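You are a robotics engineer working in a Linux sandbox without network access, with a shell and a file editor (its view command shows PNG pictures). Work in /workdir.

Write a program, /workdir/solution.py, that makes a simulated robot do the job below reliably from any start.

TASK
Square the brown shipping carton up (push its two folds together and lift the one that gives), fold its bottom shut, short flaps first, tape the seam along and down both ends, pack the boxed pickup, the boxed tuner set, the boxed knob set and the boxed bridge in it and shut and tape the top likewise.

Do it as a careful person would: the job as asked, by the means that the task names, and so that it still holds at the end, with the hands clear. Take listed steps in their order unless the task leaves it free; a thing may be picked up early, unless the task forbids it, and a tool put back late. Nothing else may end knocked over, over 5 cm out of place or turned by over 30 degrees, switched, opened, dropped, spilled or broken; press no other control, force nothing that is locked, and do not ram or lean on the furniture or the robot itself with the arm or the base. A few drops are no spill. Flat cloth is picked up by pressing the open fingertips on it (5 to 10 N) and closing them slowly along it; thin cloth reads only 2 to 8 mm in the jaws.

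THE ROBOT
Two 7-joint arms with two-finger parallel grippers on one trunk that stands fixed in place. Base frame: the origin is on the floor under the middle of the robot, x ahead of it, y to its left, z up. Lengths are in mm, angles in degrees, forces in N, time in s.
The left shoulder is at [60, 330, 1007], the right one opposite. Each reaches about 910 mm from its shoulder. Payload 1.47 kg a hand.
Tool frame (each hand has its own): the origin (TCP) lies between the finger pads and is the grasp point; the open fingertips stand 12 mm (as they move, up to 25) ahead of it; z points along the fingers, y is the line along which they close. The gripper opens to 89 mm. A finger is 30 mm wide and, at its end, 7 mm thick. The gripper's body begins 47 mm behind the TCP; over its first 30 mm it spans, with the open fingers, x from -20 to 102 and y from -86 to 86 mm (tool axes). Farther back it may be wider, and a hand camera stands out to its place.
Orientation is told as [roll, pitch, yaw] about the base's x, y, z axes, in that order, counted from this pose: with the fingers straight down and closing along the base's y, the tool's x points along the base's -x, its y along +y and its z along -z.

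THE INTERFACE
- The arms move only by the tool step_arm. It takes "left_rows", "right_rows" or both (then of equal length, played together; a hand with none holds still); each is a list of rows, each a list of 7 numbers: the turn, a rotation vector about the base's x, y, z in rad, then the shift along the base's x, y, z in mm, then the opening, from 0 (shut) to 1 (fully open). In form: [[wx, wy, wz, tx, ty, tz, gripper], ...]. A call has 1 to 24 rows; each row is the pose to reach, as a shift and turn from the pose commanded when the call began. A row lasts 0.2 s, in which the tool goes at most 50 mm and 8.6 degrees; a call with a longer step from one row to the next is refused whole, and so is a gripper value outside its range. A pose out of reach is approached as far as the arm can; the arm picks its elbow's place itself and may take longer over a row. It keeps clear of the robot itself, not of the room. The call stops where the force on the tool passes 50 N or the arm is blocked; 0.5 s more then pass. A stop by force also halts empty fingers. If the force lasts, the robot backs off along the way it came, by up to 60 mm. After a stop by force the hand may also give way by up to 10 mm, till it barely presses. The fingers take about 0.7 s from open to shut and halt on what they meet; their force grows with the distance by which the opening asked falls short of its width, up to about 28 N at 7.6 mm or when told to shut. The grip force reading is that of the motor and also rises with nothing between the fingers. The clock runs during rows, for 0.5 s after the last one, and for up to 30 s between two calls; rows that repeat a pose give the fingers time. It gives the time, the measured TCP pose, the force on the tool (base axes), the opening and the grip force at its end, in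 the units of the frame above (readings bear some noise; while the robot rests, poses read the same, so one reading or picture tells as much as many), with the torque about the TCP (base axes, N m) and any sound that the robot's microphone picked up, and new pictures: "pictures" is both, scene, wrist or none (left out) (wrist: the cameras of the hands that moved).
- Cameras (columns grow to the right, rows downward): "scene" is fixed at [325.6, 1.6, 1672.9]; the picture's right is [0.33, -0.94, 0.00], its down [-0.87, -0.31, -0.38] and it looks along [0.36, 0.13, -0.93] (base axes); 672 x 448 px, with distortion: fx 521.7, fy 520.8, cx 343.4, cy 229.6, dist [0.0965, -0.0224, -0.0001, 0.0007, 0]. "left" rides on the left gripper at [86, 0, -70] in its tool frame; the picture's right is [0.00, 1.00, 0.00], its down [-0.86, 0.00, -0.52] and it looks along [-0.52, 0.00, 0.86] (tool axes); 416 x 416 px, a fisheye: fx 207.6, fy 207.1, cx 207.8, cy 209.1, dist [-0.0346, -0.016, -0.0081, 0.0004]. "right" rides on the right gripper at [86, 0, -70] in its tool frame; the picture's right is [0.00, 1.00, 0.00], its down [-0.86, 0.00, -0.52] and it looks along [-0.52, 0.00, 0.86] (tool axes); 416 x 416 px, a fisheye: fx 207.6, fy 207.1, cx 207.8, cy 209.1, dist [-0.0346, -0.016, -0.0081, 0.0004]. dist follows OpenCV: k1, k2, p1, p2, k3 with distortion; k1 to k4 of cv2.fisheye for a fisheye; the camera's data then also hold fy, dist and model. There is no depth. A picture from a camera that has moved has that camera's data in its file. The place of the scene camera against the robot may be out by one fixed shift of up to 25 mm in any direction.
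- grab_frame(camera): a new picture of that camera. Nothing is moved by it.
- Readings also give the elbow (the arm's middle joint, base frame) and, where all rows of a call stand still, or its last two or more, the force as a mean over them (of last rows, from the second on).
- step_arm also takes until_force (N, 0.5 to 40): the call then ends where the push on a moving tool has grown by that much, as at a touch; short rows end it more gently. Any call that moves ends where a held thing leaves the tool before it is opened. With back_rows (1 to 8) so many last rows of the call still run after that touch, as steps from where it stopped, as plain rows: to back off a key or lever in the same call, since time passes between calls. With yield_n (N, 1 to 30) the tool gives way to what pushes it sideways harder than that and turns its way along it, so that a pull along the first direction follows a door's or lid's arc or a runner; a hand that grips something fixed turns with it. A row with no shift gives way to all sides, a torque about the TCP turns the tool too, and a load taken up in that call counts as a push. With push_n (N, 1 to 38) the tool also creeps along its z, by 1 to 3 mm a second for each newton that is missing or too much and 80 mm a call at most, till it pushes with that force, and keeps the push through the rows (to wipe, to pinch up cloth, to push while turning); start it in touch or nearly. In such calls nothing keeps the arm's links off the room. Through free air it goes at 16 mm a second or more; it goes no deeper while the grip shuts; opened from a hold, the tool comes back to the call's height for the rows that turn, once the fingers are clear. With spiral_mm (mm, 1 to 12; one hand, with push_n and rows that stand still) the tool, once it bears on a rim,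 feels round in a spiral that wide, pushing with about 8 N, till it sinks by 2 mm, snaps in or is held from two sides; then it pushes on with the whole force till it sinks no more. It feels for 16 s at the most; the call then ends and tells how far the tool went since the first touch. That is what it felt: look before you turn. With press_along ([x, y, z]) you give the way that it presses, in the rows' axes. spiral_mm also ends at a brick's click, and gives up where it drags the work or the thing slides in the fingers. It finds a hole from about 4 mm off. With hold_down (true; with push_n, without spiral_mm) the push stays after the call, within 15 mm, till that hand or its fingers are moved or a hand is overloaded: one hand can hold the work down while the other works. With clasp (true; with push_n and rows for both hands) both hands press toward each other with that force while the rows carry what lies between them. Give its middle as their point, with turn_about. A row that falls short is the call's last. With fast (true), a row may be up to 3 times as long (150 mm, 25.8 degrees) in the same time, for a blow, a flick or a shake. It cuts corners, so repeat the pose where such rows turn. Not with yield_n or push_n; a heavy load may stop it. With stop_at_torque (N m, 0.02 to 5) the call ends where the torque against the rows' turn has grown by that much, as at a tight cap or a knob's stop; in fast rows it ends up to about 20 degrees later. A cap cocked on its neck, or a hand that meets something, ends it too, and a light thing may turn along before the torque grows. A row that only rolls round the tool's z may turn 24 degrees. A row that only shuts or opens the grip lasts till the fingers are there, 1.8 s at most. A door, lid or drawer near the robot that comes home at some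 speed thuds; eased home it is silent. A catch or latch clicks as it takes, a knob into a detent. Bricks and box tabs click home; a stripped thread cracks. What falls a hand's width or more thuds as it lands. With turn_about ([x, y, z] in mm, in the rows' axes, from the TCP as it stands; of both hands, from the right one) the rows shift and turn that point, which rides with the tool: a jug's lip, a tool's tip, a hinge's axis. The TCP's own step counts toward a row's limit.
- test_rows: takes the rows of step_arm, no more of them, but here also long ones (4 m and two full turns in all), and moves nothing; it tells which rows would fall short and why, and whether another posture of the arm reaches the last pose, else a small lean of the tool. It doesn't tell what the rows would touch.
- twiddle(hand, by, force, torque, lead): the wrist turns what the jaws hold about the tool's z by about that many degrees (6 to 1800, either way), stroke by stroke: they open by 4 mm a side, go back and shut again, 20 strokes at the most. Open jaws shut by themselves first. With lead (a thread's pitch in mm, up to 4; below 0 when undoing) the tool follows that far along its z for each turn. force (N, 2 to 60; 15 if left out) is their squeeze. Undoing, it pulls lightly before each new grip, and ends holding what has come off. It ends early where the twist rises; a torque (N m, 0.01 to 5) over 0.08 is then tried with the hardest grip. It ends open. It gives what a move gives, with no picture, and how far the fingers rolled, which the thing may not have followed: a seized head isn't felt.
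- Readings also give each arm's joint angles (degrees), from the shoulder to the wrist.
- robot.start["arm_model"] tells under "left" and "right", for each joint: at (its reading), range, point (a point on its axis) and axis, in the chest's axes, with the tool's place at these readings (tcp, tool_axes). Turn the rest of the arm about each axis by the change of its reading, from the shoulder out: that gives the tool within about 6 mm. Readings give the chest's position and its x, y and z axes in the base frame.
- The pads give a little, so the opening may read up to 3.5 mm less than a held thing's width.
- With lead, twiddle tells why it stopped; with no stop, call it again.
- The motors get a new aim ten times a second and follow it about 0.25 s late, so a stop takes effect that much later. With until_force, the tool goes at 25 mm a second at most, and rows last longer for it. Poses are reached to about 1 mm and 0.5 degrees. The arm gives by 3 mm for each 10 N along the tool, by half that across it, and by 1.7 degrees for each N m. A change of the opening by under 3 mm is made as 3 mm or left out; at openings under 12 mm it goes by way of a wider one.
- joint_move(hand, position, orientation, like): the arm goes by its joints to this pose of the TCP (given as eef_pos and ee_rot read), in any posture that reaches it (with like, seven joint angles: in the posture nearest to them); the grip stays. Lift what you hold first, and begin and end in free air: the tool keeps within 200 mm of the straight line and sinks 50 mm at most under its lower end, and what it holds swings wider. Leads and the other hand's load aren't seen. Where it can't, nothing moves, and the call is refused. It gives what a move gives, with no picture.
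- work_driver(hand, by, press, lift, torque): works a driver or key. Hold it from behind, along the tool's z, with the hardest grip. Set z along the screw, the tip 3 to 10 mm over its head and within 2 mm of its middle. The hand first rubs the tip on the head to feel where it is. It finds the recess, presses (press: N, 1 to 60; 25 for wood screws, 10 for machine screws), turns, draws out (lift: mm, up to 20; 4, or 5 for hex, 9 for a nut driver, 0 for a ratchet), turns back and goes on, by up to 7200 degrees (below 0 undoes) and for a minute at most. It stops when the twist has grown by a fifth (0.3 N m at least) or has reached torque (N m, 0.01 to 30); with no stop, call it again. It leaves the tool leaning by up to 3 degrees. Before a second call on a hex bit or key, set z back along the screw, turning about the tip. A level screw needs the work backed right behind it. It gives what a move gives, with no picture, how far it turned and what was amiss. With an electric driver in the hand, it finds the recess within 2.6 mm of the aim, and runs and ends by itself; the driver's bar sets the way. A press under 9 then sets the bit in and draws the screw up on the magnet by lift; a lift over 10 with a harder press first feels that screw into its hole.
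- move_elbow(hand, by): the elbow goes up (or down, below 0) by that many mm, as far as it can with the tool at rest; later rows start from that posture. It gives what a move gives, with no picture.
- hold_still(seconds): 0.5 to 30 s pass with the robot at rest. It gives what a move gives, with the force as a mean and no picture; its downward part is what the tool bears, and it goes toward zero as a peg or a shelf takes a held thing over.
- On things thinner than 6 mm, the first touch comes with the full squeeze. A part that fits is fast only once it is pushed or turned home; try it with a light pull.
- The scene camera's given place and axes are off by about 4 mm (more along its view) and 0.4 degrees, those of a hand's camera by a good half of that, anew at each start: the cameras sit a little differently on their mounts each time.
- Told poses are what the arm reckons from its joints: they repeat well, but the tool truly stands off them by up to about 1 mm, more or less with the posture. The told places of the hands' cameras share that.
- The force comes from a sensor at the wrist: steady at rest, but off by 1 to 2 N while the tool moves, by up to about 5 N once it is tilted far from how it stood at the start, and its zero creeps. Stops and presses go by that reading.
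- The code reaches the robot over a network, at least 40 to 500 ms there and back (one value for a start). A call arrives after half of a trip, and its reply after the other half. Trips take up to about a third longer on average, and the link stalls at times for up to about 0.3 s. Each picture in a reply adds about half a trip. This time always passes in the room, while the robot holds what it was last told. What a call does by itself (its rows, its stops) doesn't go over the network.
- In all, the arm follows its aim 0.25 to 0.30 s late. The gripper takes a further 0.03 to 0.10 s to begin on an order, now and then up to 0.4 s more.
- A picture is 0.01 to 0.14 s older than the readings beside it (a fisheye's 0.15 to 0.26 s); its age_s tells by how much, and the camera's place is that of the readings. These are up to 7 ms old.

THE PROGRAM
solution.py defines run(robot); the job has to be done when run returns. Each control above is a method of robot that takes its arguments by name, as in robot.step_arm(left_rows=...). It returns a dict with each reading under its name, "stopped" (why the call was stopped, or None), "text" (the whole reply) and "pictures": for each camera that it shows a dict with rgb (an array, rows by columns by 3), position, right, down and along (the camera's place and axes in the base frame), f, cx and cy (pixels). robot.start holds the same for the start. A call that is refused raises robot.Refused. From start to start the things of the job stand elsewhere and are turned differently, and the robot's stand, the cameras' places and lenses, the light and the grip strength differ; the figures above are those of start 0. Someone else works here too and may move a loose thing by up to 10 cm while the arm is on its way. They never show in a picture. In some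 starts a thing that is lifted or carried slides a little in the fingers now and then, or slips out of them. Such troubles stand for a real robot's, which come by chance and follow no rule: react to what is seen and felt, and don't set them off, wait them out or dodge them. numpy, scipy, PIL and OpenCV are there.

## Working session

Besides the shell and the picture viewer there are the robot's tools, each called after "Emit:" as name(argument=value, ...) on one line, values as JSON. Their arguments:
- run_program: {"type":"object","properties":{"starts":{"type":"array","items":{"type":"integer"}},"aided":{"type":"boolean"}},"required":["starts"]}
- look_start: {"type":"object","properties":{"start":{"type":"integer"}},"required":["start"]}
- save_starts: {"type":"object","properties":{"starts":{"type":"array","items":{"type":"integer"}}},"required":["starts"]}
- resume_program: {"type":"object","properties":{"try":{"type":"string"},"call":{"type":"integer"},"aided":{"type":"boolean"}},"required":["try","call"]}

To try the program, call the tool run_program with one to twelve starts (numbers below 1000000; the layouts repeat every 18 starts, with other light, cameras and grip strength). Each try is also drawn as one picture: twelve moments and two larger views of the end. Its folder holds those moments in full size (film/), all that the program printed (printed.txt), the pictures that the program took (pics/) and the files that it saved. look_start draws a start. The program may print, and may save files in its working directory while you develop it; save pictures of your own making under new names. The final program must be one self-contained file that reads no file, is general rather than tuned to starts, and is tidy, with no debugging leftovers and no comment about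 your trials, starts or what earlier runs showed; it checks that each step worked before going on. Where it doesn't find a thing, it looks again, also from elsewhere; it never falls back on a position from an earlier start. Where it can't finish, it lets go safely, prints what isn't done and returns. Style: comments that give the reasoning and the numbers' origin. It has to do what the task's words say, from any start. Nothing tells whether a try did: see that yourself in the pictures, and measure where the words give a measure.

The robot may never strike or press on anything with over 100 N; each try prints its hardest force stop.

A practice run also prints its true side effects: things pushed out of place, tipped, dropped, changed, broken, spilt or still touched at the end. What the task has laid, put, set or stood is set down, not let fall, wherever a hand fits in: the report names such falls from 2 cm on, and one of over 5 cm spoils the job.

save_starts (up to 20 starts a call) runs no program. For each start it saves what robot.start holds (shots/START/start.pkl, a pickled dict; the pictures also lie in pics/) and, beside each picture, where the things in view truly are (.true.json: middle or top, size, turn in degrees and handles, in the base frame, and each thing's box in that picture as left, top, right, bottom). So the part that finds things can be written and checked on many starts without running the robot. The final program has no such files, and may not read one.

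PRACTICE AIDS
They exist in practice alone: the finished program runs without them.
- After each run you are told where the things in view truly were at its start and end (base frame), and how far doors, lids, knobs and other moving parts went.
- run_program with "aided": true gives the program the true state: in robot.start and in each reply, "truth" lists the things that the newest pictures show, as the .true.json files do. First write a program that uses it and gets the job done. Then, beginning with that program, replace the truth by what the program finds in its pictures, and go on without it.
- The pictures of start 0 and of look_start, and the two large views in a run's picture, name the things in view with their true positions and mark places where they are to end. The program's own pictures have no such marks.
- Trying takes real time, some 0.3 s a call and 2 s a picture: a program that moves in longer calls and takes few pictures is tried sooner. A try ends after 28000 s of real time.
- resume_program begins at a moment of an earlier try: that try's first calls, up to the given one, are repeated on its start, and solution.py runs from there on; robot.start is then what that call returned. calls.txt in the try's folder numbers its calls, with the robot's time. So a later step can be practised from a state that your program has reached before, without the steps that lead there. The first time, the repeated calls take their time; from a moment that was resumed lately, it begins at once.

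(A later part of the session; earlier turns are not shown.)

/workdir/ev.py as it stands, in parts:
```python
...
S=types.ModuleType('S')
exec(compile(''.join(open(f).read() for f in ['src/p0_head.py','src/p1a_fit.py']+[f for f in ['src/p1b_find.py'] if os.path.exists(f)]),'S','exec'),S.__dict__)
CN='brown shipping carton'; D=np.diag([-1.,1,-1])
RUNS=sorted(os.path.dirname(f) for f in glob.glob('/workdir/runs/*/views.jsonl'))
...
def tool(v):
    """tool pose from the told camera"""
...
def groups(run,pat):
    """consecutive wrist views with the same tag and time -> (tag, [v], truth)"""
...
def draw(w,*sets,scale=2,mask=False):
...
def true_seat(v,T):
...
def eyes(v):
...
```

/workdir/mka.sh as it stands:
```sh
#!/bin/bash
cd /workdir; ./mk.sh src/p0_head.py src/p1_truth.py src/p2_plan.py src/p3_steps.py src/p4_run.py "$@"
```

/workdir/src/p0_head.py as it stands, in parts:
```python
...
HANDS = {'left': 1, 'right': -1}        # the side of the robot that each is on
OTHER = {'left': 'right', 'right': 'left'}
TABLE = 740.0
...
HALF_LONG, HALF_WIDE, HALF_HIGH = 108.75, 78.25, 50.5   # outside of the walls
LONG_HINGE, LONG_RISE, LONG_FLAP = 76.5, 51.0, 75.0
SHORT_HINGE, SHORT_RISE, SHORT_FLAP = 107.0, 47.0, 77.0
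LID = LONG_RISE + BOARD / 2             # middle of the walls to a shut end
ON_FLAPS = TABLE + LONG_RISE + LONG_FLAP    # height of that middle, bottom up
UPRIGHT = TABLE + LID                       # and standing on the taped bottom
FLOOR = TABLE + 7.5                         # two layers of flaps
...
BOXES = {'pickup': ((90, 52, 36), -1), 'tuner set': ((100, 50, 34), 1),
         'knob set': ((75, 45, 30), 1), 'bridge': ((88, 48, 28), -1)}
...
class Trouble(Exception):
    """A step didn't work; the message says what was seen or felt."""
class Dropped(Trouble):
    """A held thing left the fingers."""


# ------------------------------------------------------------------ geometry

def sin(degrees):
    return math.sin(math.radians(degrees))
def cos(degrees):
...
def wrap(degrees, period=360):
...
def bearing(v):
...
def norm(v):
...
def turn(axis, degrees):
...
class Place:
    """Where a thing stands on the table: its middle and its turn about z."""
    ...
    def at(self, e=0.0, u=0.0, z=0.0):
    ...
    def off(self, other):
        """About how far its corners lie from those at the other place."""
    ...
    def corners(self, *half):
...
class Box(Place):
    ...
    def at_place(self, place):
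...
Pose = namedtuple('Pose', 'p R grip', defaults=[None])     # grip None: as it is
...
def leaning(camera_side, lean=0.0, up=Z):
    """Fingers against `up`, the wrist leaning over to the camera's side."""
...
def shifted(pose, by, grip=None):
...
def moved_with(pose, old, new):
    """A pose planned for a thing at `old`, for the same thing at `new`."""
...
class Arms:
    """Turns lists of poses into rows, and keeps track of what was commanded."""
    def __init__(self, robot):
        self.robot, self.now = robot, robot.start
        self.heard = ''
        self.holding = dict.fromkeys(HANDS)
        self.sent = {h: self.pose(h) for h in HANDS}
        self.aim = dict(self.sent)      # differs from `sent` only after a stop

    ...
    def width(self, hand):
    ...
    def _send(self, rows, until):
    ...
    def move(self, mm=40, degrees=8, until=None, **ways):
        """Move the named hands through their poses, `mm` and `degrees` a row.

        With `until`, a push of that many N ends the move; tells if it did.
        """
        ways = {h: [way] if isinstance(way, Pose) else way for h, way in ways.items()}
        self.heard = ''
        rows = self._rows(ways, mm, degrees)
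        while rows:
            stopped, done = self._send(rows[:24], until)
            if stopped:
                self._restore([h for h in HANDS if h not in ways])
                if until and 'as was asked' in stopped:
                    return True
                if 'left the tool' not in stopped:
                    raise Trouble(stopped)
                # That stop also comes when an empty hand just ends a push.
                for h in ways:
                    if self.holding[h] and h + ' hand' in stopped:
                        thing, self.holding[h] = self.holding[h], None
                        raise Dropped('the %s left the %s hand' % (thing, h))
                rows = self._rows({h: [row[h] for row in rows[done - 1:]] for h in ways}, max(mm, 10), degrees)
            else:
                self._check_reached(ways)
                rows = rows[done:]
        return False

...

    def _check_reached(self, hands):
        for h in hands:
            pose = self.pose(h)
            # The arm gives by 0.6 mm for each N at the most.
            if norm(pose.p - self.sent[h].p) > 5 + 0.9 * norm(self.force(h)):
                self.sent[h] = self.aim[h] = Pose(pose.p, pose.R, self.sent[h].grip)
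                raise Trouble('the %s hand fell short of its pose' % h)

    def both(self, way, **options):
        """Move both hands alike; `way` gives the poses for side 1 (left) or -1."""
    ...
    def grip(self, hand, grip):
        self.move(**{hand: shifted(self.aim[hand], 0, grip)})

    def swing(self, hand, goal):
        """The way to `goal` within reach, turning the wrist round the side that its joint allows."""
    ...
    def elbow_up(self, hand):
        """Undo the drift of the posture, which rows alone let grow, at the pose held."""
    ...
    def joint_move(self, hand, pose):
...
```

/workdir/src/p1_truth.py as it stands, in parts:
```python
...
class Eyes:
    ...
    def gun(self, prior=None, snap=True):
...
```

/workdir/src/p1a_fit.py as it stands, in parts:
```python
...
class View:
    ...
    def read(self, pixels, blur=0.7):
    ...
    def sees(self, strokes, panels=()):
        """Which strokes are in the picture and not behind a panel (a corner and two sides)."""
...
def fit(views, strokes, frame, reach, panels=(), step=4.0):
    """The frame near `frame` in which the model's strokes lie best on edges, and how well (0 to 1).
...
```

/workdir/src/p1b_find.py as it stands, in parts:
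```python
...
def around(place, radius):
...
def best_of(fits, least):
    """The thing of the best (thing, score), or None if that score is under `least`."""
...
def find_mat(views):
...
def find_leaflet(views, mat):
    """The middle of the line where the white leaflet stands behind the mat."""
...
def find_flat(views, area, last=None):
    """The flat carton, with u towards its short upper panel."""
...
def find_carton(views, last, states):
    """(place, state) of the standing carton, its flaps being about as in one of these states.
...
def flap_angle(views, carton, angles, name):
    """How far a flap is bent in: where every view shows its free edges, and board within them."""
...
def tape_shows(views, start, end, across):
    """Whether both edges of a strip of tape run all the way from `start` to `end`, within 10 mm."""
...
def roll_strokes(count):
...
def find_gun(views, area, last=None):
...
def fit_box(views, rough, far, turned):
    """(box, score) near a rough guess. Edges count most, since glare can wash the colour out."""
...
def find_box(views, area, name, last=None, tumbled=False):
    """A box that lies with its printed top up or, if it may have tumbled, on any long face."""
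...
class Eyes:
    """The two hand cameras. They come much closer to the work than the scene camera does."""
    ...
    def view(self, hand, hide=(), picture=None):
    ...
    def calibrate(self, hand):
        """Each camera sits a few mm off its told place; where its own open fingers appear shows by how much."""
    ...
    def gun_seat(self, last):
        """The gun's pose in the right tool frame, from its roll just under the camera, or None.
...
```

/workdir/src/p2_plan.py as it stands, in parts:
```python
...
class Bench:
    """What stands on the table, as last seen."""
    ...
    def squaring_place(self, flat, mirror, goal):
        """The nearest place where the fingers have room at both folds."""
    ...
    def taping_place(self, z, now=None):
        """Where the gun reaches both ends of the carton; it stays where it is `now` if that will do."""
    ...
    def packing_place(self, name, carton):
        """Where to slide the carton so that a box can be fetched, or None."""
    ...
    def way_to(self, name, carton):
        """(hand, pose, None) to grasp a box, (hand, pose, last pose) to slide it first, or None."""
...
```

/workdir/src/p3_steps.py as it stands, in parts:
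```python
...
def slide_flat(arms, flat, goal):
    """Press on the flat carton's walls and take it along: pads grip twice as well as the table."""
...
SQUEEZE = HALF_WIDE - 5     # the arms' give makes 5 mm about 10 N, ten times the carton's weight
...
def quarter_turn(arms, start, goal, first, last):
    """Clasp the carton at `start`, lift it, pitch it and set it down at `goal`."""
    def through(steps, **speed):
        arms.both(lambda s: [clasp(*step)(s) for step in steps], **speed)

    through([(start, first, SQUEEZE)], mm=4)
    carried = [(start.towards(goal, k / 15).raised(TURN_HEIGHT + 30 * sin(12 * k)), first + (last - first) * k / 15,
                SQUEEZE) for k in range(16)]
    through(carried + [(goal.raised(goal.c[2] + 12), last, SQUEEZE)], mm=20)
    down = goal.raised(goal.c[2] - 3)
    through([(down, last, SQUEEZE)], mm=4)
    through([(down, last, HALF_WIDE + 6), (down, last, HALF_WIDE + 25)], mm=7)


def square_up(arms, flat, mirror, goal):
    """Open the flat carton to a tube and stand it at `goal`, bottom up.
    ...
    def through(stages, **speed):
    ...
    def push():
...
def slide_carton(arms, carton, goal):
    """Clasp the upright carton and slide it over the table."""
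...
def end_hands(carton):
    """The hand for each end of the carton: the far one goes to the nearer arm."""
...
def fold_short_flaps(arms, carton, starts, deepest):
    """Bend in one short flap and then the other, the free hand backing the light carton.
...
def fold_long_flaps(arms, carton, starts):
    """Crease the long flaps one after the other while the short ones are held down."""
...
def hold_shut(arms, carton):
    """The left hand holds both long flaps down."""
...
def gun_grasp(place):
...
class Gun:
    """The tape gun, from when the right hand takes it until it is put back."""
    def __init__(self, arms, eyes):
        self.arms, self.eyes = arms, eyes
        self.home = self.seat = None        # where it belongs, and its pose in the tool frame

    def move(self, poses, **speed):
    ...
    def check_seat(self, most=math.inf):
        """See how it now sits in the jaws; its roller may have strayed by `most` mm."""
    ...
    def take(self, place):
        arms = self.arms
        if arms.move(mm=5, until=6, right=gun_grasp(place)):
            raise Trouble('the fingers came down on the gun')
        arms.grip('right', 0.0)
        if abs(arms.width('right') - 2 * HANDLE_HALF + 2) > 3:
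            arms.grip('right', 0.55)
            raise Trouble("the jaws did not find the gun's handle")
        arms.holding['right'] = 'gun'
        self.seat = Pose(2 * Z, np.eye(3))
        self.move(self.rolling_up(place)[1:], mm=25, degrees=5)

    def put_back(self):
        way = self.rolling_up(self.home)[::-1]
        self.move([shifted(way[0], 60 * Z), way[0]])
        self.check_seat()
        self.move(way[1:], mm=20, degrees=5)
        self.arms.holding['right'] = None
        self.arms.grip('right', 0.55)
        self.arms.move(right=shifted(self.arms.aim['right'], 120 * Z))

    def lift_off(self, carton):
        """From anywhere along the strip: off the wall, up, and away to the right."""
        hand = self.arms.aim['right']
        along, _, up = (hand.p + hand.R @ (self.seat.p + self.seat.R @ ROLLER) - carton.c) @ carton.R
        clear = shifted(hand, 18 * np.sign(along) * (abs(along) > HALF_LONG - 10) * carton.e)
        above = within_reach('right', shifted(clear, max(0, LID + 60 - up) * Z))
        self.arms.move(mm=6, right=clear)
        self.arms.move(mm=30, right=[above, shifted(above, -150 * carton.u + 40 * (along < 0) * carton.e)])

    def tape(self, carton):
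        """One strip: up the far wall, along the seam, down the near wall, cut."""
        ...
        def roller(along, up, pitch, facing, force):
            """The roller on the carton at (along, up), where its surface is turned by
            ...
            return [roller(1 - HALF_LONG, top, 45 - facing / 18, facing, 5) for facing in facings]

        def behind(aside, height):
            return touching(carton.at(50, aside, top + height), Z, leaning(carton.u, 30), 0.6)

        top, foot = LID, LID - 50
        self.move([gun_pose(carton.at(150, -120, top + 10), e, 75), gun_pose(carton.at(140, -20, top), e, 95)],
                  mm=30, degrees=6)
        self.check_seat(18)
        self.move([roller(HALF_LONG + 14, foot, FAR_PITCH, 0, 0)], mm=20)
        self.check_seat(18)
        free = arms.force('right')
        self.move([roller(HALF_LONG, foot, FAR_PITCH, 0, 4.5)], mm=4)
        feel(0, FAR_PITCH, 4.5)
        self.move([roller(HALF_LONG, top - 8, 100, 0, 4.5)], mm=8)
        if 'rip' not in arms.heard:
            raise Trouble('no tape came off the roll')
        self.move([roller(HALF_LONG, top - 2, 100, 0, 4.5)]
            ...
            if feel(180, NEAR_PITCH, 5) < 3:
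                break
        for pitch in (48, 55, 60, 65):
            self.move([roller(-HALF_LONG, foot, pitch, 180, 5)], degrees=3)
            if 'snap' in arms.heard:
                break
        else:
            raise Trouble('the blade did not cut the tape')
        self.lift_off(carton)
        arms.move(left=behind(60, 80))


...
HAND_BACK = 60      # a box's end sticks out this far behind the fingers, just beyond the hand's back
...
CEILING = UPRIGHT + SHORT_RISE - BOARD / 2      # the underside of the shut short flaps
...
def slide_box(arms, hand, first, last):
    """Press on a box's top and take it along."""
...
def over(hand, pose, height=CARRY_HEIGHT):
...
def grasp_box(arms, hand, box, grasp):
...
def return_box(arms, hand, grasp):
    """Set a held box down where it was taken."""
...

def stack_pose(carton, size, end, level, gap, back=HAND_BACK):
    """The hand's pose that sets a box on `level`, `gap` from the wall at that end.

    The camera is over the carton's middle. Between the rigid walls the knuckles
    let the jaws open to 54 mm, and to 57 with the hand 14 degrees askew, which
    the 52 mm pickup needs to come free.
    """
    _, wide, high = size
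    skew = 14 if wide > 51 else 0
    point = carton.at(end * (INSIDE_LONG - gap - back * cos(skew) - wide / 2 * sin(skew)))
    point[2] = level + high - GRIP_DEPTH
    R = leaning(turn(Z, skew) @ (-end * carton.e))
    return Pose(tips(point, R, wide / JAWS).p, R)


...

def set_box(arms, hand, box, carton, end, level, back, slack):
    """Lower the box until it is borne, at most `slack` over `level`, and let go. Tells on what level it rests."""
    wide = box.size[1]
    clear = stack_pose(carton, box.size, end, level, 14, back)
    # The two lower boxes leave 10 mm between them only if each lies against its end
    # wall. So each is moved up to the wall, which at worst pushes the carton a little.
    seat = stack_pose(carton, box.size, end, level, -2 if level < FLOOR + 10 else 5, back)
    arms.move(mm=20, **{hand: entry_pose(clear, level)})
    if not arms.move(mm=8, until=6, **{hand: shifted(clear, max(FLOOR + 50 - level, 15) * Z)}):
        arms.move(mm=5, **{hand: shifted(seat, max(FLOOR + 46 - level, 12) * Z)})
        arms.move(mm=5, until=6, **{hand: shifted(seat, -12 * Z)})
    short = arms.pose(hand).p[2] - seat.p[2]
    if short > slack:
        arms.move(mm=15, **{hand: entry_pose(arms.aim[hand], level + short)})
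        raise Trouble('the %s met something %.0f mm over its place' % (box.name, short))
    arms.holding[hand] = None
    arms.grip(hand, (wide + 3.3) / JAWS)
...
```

```bash
cd /workdir && cp src/p4_run.py src_old/p4_run_truth.py && python3 - <<'EOF'
import re
def sub(path, pairs):
    s=open(path).read()
    for a,b in pairs:
        assert s.count(a)==1,(path,a,s.count(a))
        s=s.replace(a,b)
    open(path,'w').write(s)
sub('src/p0_head.py',[
("""        self.holding = dict.fromkeys(HANDS)
""","""        self.holding = dict.fromkeys(HANDS)     # the name of what each hand holds,
        self.shut_to = dict.fromkeys(HANDS)     # and the width that it read
        self.clasping = False
"""),
("""            stopped, done = self._send(rows[:24], until)
            if stopped:
""","""            stopped, done = self._send(rows[:24], until)
            self._check_held(stopped or '')
            if stopped:
"""),
("""                # That stop also comes when an empty hand just ends a push.
                for h in ways:
                    if self.holding[h] and h + ' hand' in stopped:
                        thing, self.holding[h] = self.holding[h], None
                        raise Dropped('the %s left the %s hand' % (thing, h))
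""","""                # That stop also comes when an empty hand just ends a push.
"""),
("""    def _check_reached(self, hands):
""","""    def _check_held(self, stopped):
        for h, thing in self.holding.items():
            if thing and ('left the tool' in stopped and h + ' hand' in stopped or self.width(h) < self.shut_to[h] - 2.5):
                self.holding[h] = None
                raise Dropped('the %s left the %s hand' % (thing, h), self.pose(h).p)

    def _check_reached(self, hands):
"""),
("""        self.move(**{hand: shifted(self.aim[hand], 0, grip)})
""","""        self.move(**{hand: shifted(self.aim[hand], 0, grip)})
        self.shut_to[hand] = self.width(hand)
"""),
('''    """A held thing left the fingers."""
''','''    """A held thing left the fingers."""

    def __init__(self, message, where):
        super().__init__(message)
        self.where = where
'''),
])
sub('src/p3_steps.py',[
("""    through([(start, first, SQUEEZE)], mm=4)
""","""    through([(start, first, SQUEEZE)], mm=4)
    arms.clasping = True
"""),
("""    through([(down, last, SQUEEZE)], mm=4)
""","""    through([(down, last, SQUEEZE)], mm=4)
    arms.clasping = False
"""),
("""        self.home = self.seat = None        # where it belongs, and its pose in the tool frame
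""","""        self.home = None        # where it belongs, as long as it is not back there
        self.seat = None        # its pose in the tool frame
        self.carton = None      # what it is working on
"""),
("""        self.seat = Pose(2 * Z, np.eye(3))
""","""        self.home, self.seat, self.carton = self.home or place, Pose(2 * Z, np.eye(3)), None
"""),
("""    def put_back(self):
""","""    def put_back(self):
        if self.carton:
            self.lift_off()
"""),
("""        self.arms.holding['right'] = None
        self.arms.grip('right', 0.55)
""","""        self.arms.holding['right'] = self.home = None
        self.arms.grip('right', 0.55)
"""),
("""    def lift_off(self, carton):
        \"\"\"From anywhere along the strip: off the wall, up, and away to the right.\"\"\"
        hand = self.arms.aim['right']
""","""    def lift_off(self):
        \"\"\"From anywhere along the strip: off the wall, up, and away to the right.\"\"\"
        hand, carton = self.arms.aim['right'], self.carton
"""),
("""40 * (along < 0) * carton.e)])
""","""40 * (along < 0) * carton.e)])
        self.carton = None
"""),
("""        self.check_seat(18)
        self.move([roller(HALF_LONG + 14""","""        self.carton = carton
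        self.check_seat(18)
        self.move([roller(HALF_LONG + 14"""),
("""        self.lift_off(carton)
        arms.move(left=behind(60, 80))
""","""        self.lift_off()
        arms.move(left=behind(60, 80))
"""),
("def stack_pose(carton, size, end, level, gap, back=HAND_BACK):","def stack_pose(carton, size, end, level, gap):"),
("gap - back * cos(skew)","gap - HAND_BACK * cos(skew)"),
("def set_box(arms, hand, box, carton, end, level, back, slack):","def set_box(arms, hand, box, carton, end, level, slack):"),
("level, 14, back)","level, 14)"),
("else 5, back)","else 5)"),
])
EOF
cat > src/p4_run.py <<'EOF'


# ------------------------------------------------------------------ the job

# Places (x, y of the left hand, lean ahead) from which the two cameras together see the whole bench.
VIEWPOINTS = (520, 200, 0), (600, 150, 25), (430, 300, 0)


def viewpoint(x, y, lean):
    return lambda side: Pose(np.array([x, y * side, 1060.0]), turn(Y, -lean) @ leaning(side * Y), 1.0)


class Job:
    """The steps in their order. Each is checked by sight, and tried again if it has not worked."""

    def __init__(self, robot):
        self.arms = Arms(robot)
        self.eyes = Eyes(robot, self.arms)
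        self.gun = Gun(self.arms, self.eyes)
        self.bench, self.unseen = None, set()
        self.flat = self.carton = None          # the carton's place while it lies flat, and once it stands
        self.flaps, self.views = OPEN, []       # the last look at the standing carton
        self.levels = {1: FLOOR, -1: FLOOR}     # the top of the stack at each end
        self.grasp = self.seat = None           # where the box in work was taken, and where it was left
        self.strips = 0                         # strips laid on this seam without trouble

    def steps(self):
        """(what, how, check) of each step."""
        def shutting(end):
            return [('fold the short %s flaps' % end, self.fold_short, lambda: self.creased(('far', 'near'), 40)),
                    ('fold the long %s flaps' % end, self.fold_long, lambda: self.creased(('left', 'right'), 28)),
                    ('tape the %s' % end, self.tape, self.taped)]

        return [('square the carton up', self.square, self.stands), *shutting('bottom'),
                ('turn the carton over', self.turn_over, self.upright),
                *(('pack the ' + name, partial(self.pack, name), partial(self.packed, name)) for name in BOXES),
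                *shutting('top'), ('put the gun back', self.restore_gun, lambda: not self.gun.home)]

    def achieve(self, what, how, check):
        for _ in range(5):
            try:
                how()
            except Trouble as trouble:
                print('Trying to %s: %s.' % (what, trouble))
                self.let_go()
                self.survey()
            if check():
                return
        raise Trouble('five tries did not do it')

    def let_go(self):
        """Set down whatever is held, and take both hands up."""
        arms = self.arms
        for _ in range(3):
            try:
                if arms.clasping:
                    arms.move(mm=5, until=5, **{h: shifted(arms.aim[h], -120 * Z) for h in HANDS})
                    arms.clasping = False
                if arms.holding['right'] == 'gun':
                    self.gun.put_back()
                for hand in HANDS:
                    if arms.holding[hand]:
                        return_box(arms, hand, self.grasp)
                arms.move(mm=8, **{h: shifted(arms.aim[h], -25 * arms.aim[h].R[:, 2]) for h in HANDS})
                return self.rise()
            except Trouble as trouble:
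                print('Letting go: %s.' % trouble)

    # Looking

    def rise(self):
        height = (self.carton.c[2] if self.carton else UPRIGHT) + LONG_RISE + LONG_FLAP + 40
        self.arms.move(**{h: over(h, pose, max(pose.p[2], height)) for h, pose in self.arms.aim.items()})

    def travel(self, pose):
        """Both hands go up over the flaps, and on to `pose(side)`."""
        self.rise()
        self.arms.move(**{h: self.arms.swing(h, pose(side)) for h, side in HANDS.items()})
        for hand in HANDS:
            self.arms.elbow_up(hand)

    def wake(self):
        for hand, side in HANDS.items():
            self.arms.joint_move(hand, viewpoint(*VIEWPOINTS[0])(side))
        self.arms.both(viewpoint(*VIEWPOINTS[0]))
        for hand in HANDS:
            self.eyes.calibrate(hand)
        self.survey()
        if self.unseen:
            raise Trouble('could not find the ' + ', the '.join(sorted(self.unseen)))

    def survey(self):
        """Find all that lies on the bench, from one viewpoint after another as long as something is missing."""
        views = []
        standing = [self.carton.corners(HALF_LONG, HALF_WIDE, LONG_RISE + LONG_FLAP)] if self.carton else []
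        self.unseen = {'mat', 'gun', *(self.bench.boxes if self.bench else BOXES)} | (set() if self.carton else {'carton'})
        for point in VIEWPOINTS:
            self.travel(viewpoint(*point))
            views += self.eyes.views(standing)
            mat = self.bench or find_mat(views)
            if not mat:
                continue
            bench = self.bench = self.bench or Bench(mat, find_leaflet(views, mat))
            self.unseen.discard('mat')
            for name in sorted(self.unseen):
                if name == 'carton':
                    seen = self.flat = find_flat(views, bench.area, self.flat)
                elif name == 'gun':
                    seen = find_gun(views, bench.area, bench.gun)
                    bench.gun = seen or bench.gun
                else:
                    seen = find_box(views, bench.area, name, bench.boxes[name])
                    bench.boxes[name] = seen or bench.boxes[name]
                if seen:
                    self.unseen.remove(name)
            if not self.unseen:
                return

    def need(self, name):
        if name in self.unseen:
            raise Trouble('the %s is not to be seen' % name)

    def approach(self, name, last, find, **stops):
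        """Go down to a thing, looking at each stop, since someone may move it. Tells just where it is."""
        for poses in zip(*stops.values()):
            self.arms.move(**dict(zip(stops, poses)))
            seen = find([self.eyes.view(hand) for hand in stops], around(last, 30))
            if not seen or seen.off(last) > 12:
                raise Trouble('the %s is no longer where it was' % name)
        return seen

    def look(self, *states):
        """Look at the standing carton from both sides; tells whether it is there, in one of these states."""
        last = self.carton
        for pose in (lambda side: Pose(last.at(0, 100 * side, 215), leaning(side * last.u, 25), 1.0),
                     viewpoint(*VIEWPOINTS[0])):
            self.travel(pose)
            if self.see(self.eyes.views(), *states):
                return True
        return False

    def see(self, views, *states):
        found = find_carton(views, self.carton, states)
        if found:
            (self.carton, self.flaps), self.views = found, views
        return bool(found)

    def bends(self, names):
        return [flap_angle(self.views, self.carton, self.flaps, name) for name in names]

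    # The carton

    def square(self):
        arms, bench = self.arms, self.bench
        for _ in range(5):
            self.need('carton')
            mirror = 1 if self.flat.e[0] > 0 else -1
            flat = Place(*self.flat.c, wrap(self.flat.yaw, 180))
            site = bench.taping_place(ON_FLAPS)
            goal = bench.squaring_place(flat, mirror, site)
            stop = on_top if goal.off(flat) > 1 else beside_fold
            seen = self.approach('carton', self.flat, lambda views, area: find_flat(views, area, self.flat),
                                 **{h: [[stop(flat, side, 120), stop(flat, side, 45)]] for h, side in HANDS.items()})
            flat = Place(*seen.c, wrap(seen.yaw, 180))
            arms.both(lambda side: stop(flat, side, 22))
            if stop is beside_fold:
                square_up(arms, flat, mirror, site)
                self.carton = site
                return
            slide_flat(arms, flat, goal)
            self.survey()
        raise Trouble('it does not slide to where the fingers have room')

    def stands(self):
        if self.carton and not self.look(OPEN):
            self.carton = None
            self.survey()
        return bool(self.carton)

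    def fold_short(self):
        if self.carton.c[2] < ON_FLAPS - 1:
            self.shift(self.bench.taping_place(UPRIGHT, self.carton))
        if not self.look(OPEN, HALF_FOLDED):
            raise Trouble('the carton is not to be seen')
        # Over a stack, a flap can go past flat only until its edge comes down on the box.
        deepest = {end: min(125, 94 + math.degrees(math.asin(min(1, (CEILING - level) / SHORT_FLAP))))
                   for end, level in self.levels.items()}
        fold_short_flaps(self.arms, self.carton, dict(zip((1, -1), self.bends(('far', 'near')))), deepest)

    def fold_long(self):
        self.strips = 0
        fold_long_flaps(self.arms, self.carton, self.bends(('left', 'right')))

    def creased(self, names, least):
        return self.look(OPEN, HALF_FOLDED, FOLDED) and min(self.bends(names)) > least

    def fetch_gun(self):
        arms, place = self.arms, self.bench.gun
        self.need('gun')
        arms.move(right=[Pose(place.at(30, 0, 250), leaning(place.e - place.u), 0.55),
                         Pose(place.at(30, 0, 150), leaning(place.e), 0.55)])
        arms.elbow_up('right')
        self.bench.gun = self.approach('gun', place, lambda views, area: find_gun(views, area, place),
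                                       right=[arms.aim['right'], shifted(gun_grasp(place), 55 * Z)])
        arms.move(right=shifted(gun_grasp(self.bench.gun), 45 * Z))
        self.gun.take(self.bench.gun)

    def tape(self):
        if not self.look(FOLDED, SHUT):
            raise Trouble('the carton is not to be seen')
        hold_shut(self.arms, self.carton)
        if not self.see(self.eyes.views(), SHUT):
            raise Trouble('the flaps are not shut under the hand')
        self.fetch_gun()
        self.gun.tape(self.carton)
        self.strips += 1
        self.bench.gun = self.gun.home
        self.gun.put_back()

    def taped(self):
        if not self.look(FOLDED, SHUT) or self.flaps is not SHUT:
            return False
        carton = self.carton
        if not tape_shows(self.views, carton.at(-100, 0, LID), carton.at(100, 0, LID), carton.u):
            return False
        self.arms.move(**{hand: self.arms.swing(hand, end_view(carton, end, hand)) for end, hand in end_hands(carton).items()})
        views = self.eyes.views()
        ends = [tape_shows([view for view in views if (view.at - carton.c) @ carton.e * end > 0],
                           carton.at(end * HALF_LONG, 0, LID - 6), carton.at(end * HALF_LONG, 0, LID - 38), carton.u)
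                for end in (1, -1)]
        # In the walls' shade the tape can be too faint to see. Two strips laid by feel will do then.
        return all(ends) or self.strips > 1

    def restore_gun(self):
        if self.gun.home:
            self.fetch_gun()
            self.gun.put_back()

    def turn_over(self):
        if not self.look(SHUT):
            raise Trouble('the carton is not to be seen')
        site = self.bench.taping_place(UPRIGHT)
        turn_over(self.arms, self.carton, site)
        self.carton = site

    def upright(self):
        return self.carton.c[2] < ON_FLAPS - 1 and self.look(OPEN)

    def shift(self, goal):
        if goal is not self.carton:
            if not self.look(OPEN):
                raise Trouble('the carton is not to be seen')
            slide_carton(self.arms, self.carton, goal)
            self.carton = goal
            self.look(OPEN)

    # The boxes

    def park(self, hand):
        """A hand makes room for the other, and keeps the carton in view."""
        side = HANDS[hand]
        pose = Pose(self.carton.at(-60, 230 * side, 230), leaning(side * self.carton.u, 20), 1.0)
        if norm(pose.p - self.arms.aim[hand].p) > 30:
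            self.arms.move(**{hand: self.arms.swing(hand, pose)})

    def fetch(self, name):
        """Grasp a box and lift it, after making room for the hand if need be. Tells which hand has it."""
        arms, bench = self.arms, self.bench
        for _ in range(10):
            self.need(name)
            box, way = bench.boxes[name], bench.way_to(name, self.carton)
            if not way:
                goal = bench.packing_place(name, self.carton)
                if not goal:
                    break
                self.shift(goal)
                continue
            hand, pose, pulled = way
            self.park(OTHER[hand])
            arms.move(**{hand: arms.swing(hand, over(hand, pose))})
            seen = bench.boxes[name] = self.approach(
                name, box, lambda views, area: find_box(views, area, name, box),
                **{hand: [over(hand, pose, TABLE + 150), shifted(pose, 30 * Z)]})
            pose = moved_with(pose, box, seen)
            if not pulled:
                self.grasp = pose
                arms.move(**{hand: shifted(pose, 27 * Z)})
                grasp_box(arms, hand, seen, pose)
                return hand
            slide_box(arms, hand, pose, pulled)
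            bench.boxes[name] = find_box([self.eyes.view(hand)], around(seen, 260), name)
            if not bench.boxes[name]:
                bench.boxes[name] = seen
                self.survey()
        raise Trouble('no hand gets at it')

    def pack(self, name):
        arms, end, self.seat = self.arms, BOXES[name][1], None
        hand = self.fetch(name)
        box, level = self.bench.boxes[name], self.levels[end]
        arms.move(**{hand: arms.swing(hand, over(hand, stack_pose(self.carton, box.size, end, level, 14)))})
        held = arms.pose(hand)
        load = held.p + np.array(list(itertools.product((-HAND_BACK, 45), (-28, 28), (8, 50)))) @ held.R.T
        if not self.see(self.eyes.views([load]), OPEN):
            raise Trouble('the carton is not to be seen')
        level = set_box(arms, hand, box, self.carton, end, level, 14)
        self.seat = hand, end, level

    def packed(self, name):
        if not self.seat:
            return False
        (hand, end, level), box = self.seat, self.bench.boxes[name]
        views = self.eyes.views()
        self.see(views, OPEN)
        pose = stack_pose(self.carton, box.size, end, level, 2)
        middle = pose.p + (box.size[0] / 2 - HAND_BACK) * pose.R[:, 0]
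        own = [views[list(HANDS).index(hand)]]
        guesses = (box.at_place(Place(*middle[:2], level + box.size[2] / 2, bearing(pose.R[:, 0]) + half)) for half in (0, 180))
        if not best_of((fit_box(own, guess, 15, 15) for guess in guesses), 0.55):
            self.survey()
            if name not in self.unseen:
                return False
        self.levels[end] = level + box.size[2]
        del self.bench.boxes[name]
        return True


def run(robot):
    job = Job(robot)
    to_do = job.steps()
    try:
        job.wake()
        while to_do:
            job.achieve(*to_do[0])
            del to_do[0]
    except Trouble as trouble:
        print('Stopped: %s. Not done: %s.' % (trouble, '; '.join(step[0] for step in to_do)))
    job.let_go()
EOF
```

```text
(no output)
```

```bash
cd /workdir && cat > tmp/t20.py <<'EOF'
from ev import *
for run in RUNS[6:]:
    tag,V,T=groups(run,'flat')[0]
    W=[view(v) for v in V]
    m=S.find_mat(W); l=S.find_leaflet(W,m)
    print(name(run), m, l, 'behind mat', round(l.c[0]-m.c[0]-225), 'max box x - back', round(max(T['boxed '+n]['centre'][0] for n in S.BOXES if 'boxed '+n in T)-m.c[0]-225))
# gun seat after slide
for tag,V,T in groups('/workdir/runs/040_start5','trouble|gun held'):
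    v=[x for x in V if x['cam']=='right'][0]; e=eyes(v); t,d=true_seat(v,T)
    s=e.gun_seat(S.Pose(2*S.Z,np.eye(3)))
    print(tag, t.p.round(1), round(d,1), None if s is None else (s.p.round(1), (s.p+s.R@S.ROLLER-t.p-t.R@S.ROLLER).round(1)))
EOF
./py tmp/t20.py; cat lay.py | head -30; ls extra.json
```

```text
039/0 (663, -2) turned 0 (910, 39) turned 0 behind mat 22 max box x - back -64
039/16 (663, -194) turned 0 (841, -72) turned -6 behind mat -47 max box x - back -76
039/4 (615, -161) turned 0 (871, -90) turned 6 behind mat 31 max box x - back -59
039/6 (564, -152) turned 0 (841, -147) turned 4 behind mat 52 max box x - back -37
040/1 (564, -50) turned 0 (850, -39) turned 4 behind mat 61 max box x - back -53
040/10 (564, -161) turned 0 (847, -24) turned -12 behind mat 58 max box x - back -63
040/12 (564, -161) turned 0 (868, -99) turned 4 behind mat 79 max box x - back -11
040/14 (564, 1) turned 0 (856, 93) turned -4 behind mat 67 max box x - back -14
040/15 (564, -113) turned 0 (841, -15) turned 6 behind mat 52 max box x - back -31
040/17 (666, -53) turned 0 (958, 45) turned 0 behind mat 67 max box x - back -81
040/2 (561, -194) turned 0 (856, -153) turned -4 behind mat 70 max box x - back -30
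040/3 (462, -50) turned 0 (760, 84) turned 0 behind mat 73 max box x - back 7
040/4 (615, -161) turned 0 (871, -93) turned 6 behind mat 31 max box x - back -59
040/5 (663, -194) turned 0 (952, -186) turned -8 behind mat 64 max box x - back -48
040/7 (615, -149) turned 0 (877, -51) turned 0 behind mat 37 max box x - back -53
040/8 (615, -50) turned 0 (862, -15) turned 0 behind mat 22 max box x - back -35
gun held [-0.8  0.   2.8] -0.4 (array([-0.2,  0. ,  3.6]), array([0.6, 0. , 1.1]))
gun held [-1.8  0.   3.4] -3.0 (array([-0.3,  0.8,  3.6]), array([ 1.4,  0.8, -0.3]))
gun held [-1.   0.   3.2] -0.3 (array([-0.4, -0. ,  4.7]), array([ 0.6,  0. , -0.2]))
trouble [52.3  0.   0.9] -1.2 None
import json,glob,numpy as np
def layout(s):
    T={}
    for f in glob.glob(f'/workdir/shots/{s}/pics/*.true.json'):
        for t in json.load(open(f))['things']: T[t['name']]=t
    return Tls: cannot access 'extra.json': No such file or directory
```

```bash
cd /workdir && cat > tmp/t21.py <<'EOF'
from ev import *
ims=[]
for tag,V,T in groups('/workdir/runs/040_start5','trouble|gun held')[-2:]:
    v=[x for x in V if x['cam']=='right'][0]; t,d=true_seat(v,T); P=tool(v); w=view(v)
    st=(S.roll_strokes(24)+S.HUB)@t.R.T+t.p; st=st@P.R.T+P.p
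    ims.append(draw(w,st,scale=1))
    f,sc=S.fit([w],S.roll_strokes(24)+S.HUB,(P.p+P.R@t.p,P.R@t.R),(4,2,0,0,6,0),step=2); print(sc,(f.p-P.p)@P.R, w.sees(st).sum())
Image.fromarray(np.hstack([np.array(i) for i in ims])).save('tmp/a.png')
EOF
./py tmp/t21.py
```

```text
0.7176266493496125 [-0.28102014 -0.25003396  3.15277203] 49
0.3167860892941238 [ 4.90695295e+01 -1.87981929e-03  1.00108227e+00] 20
```

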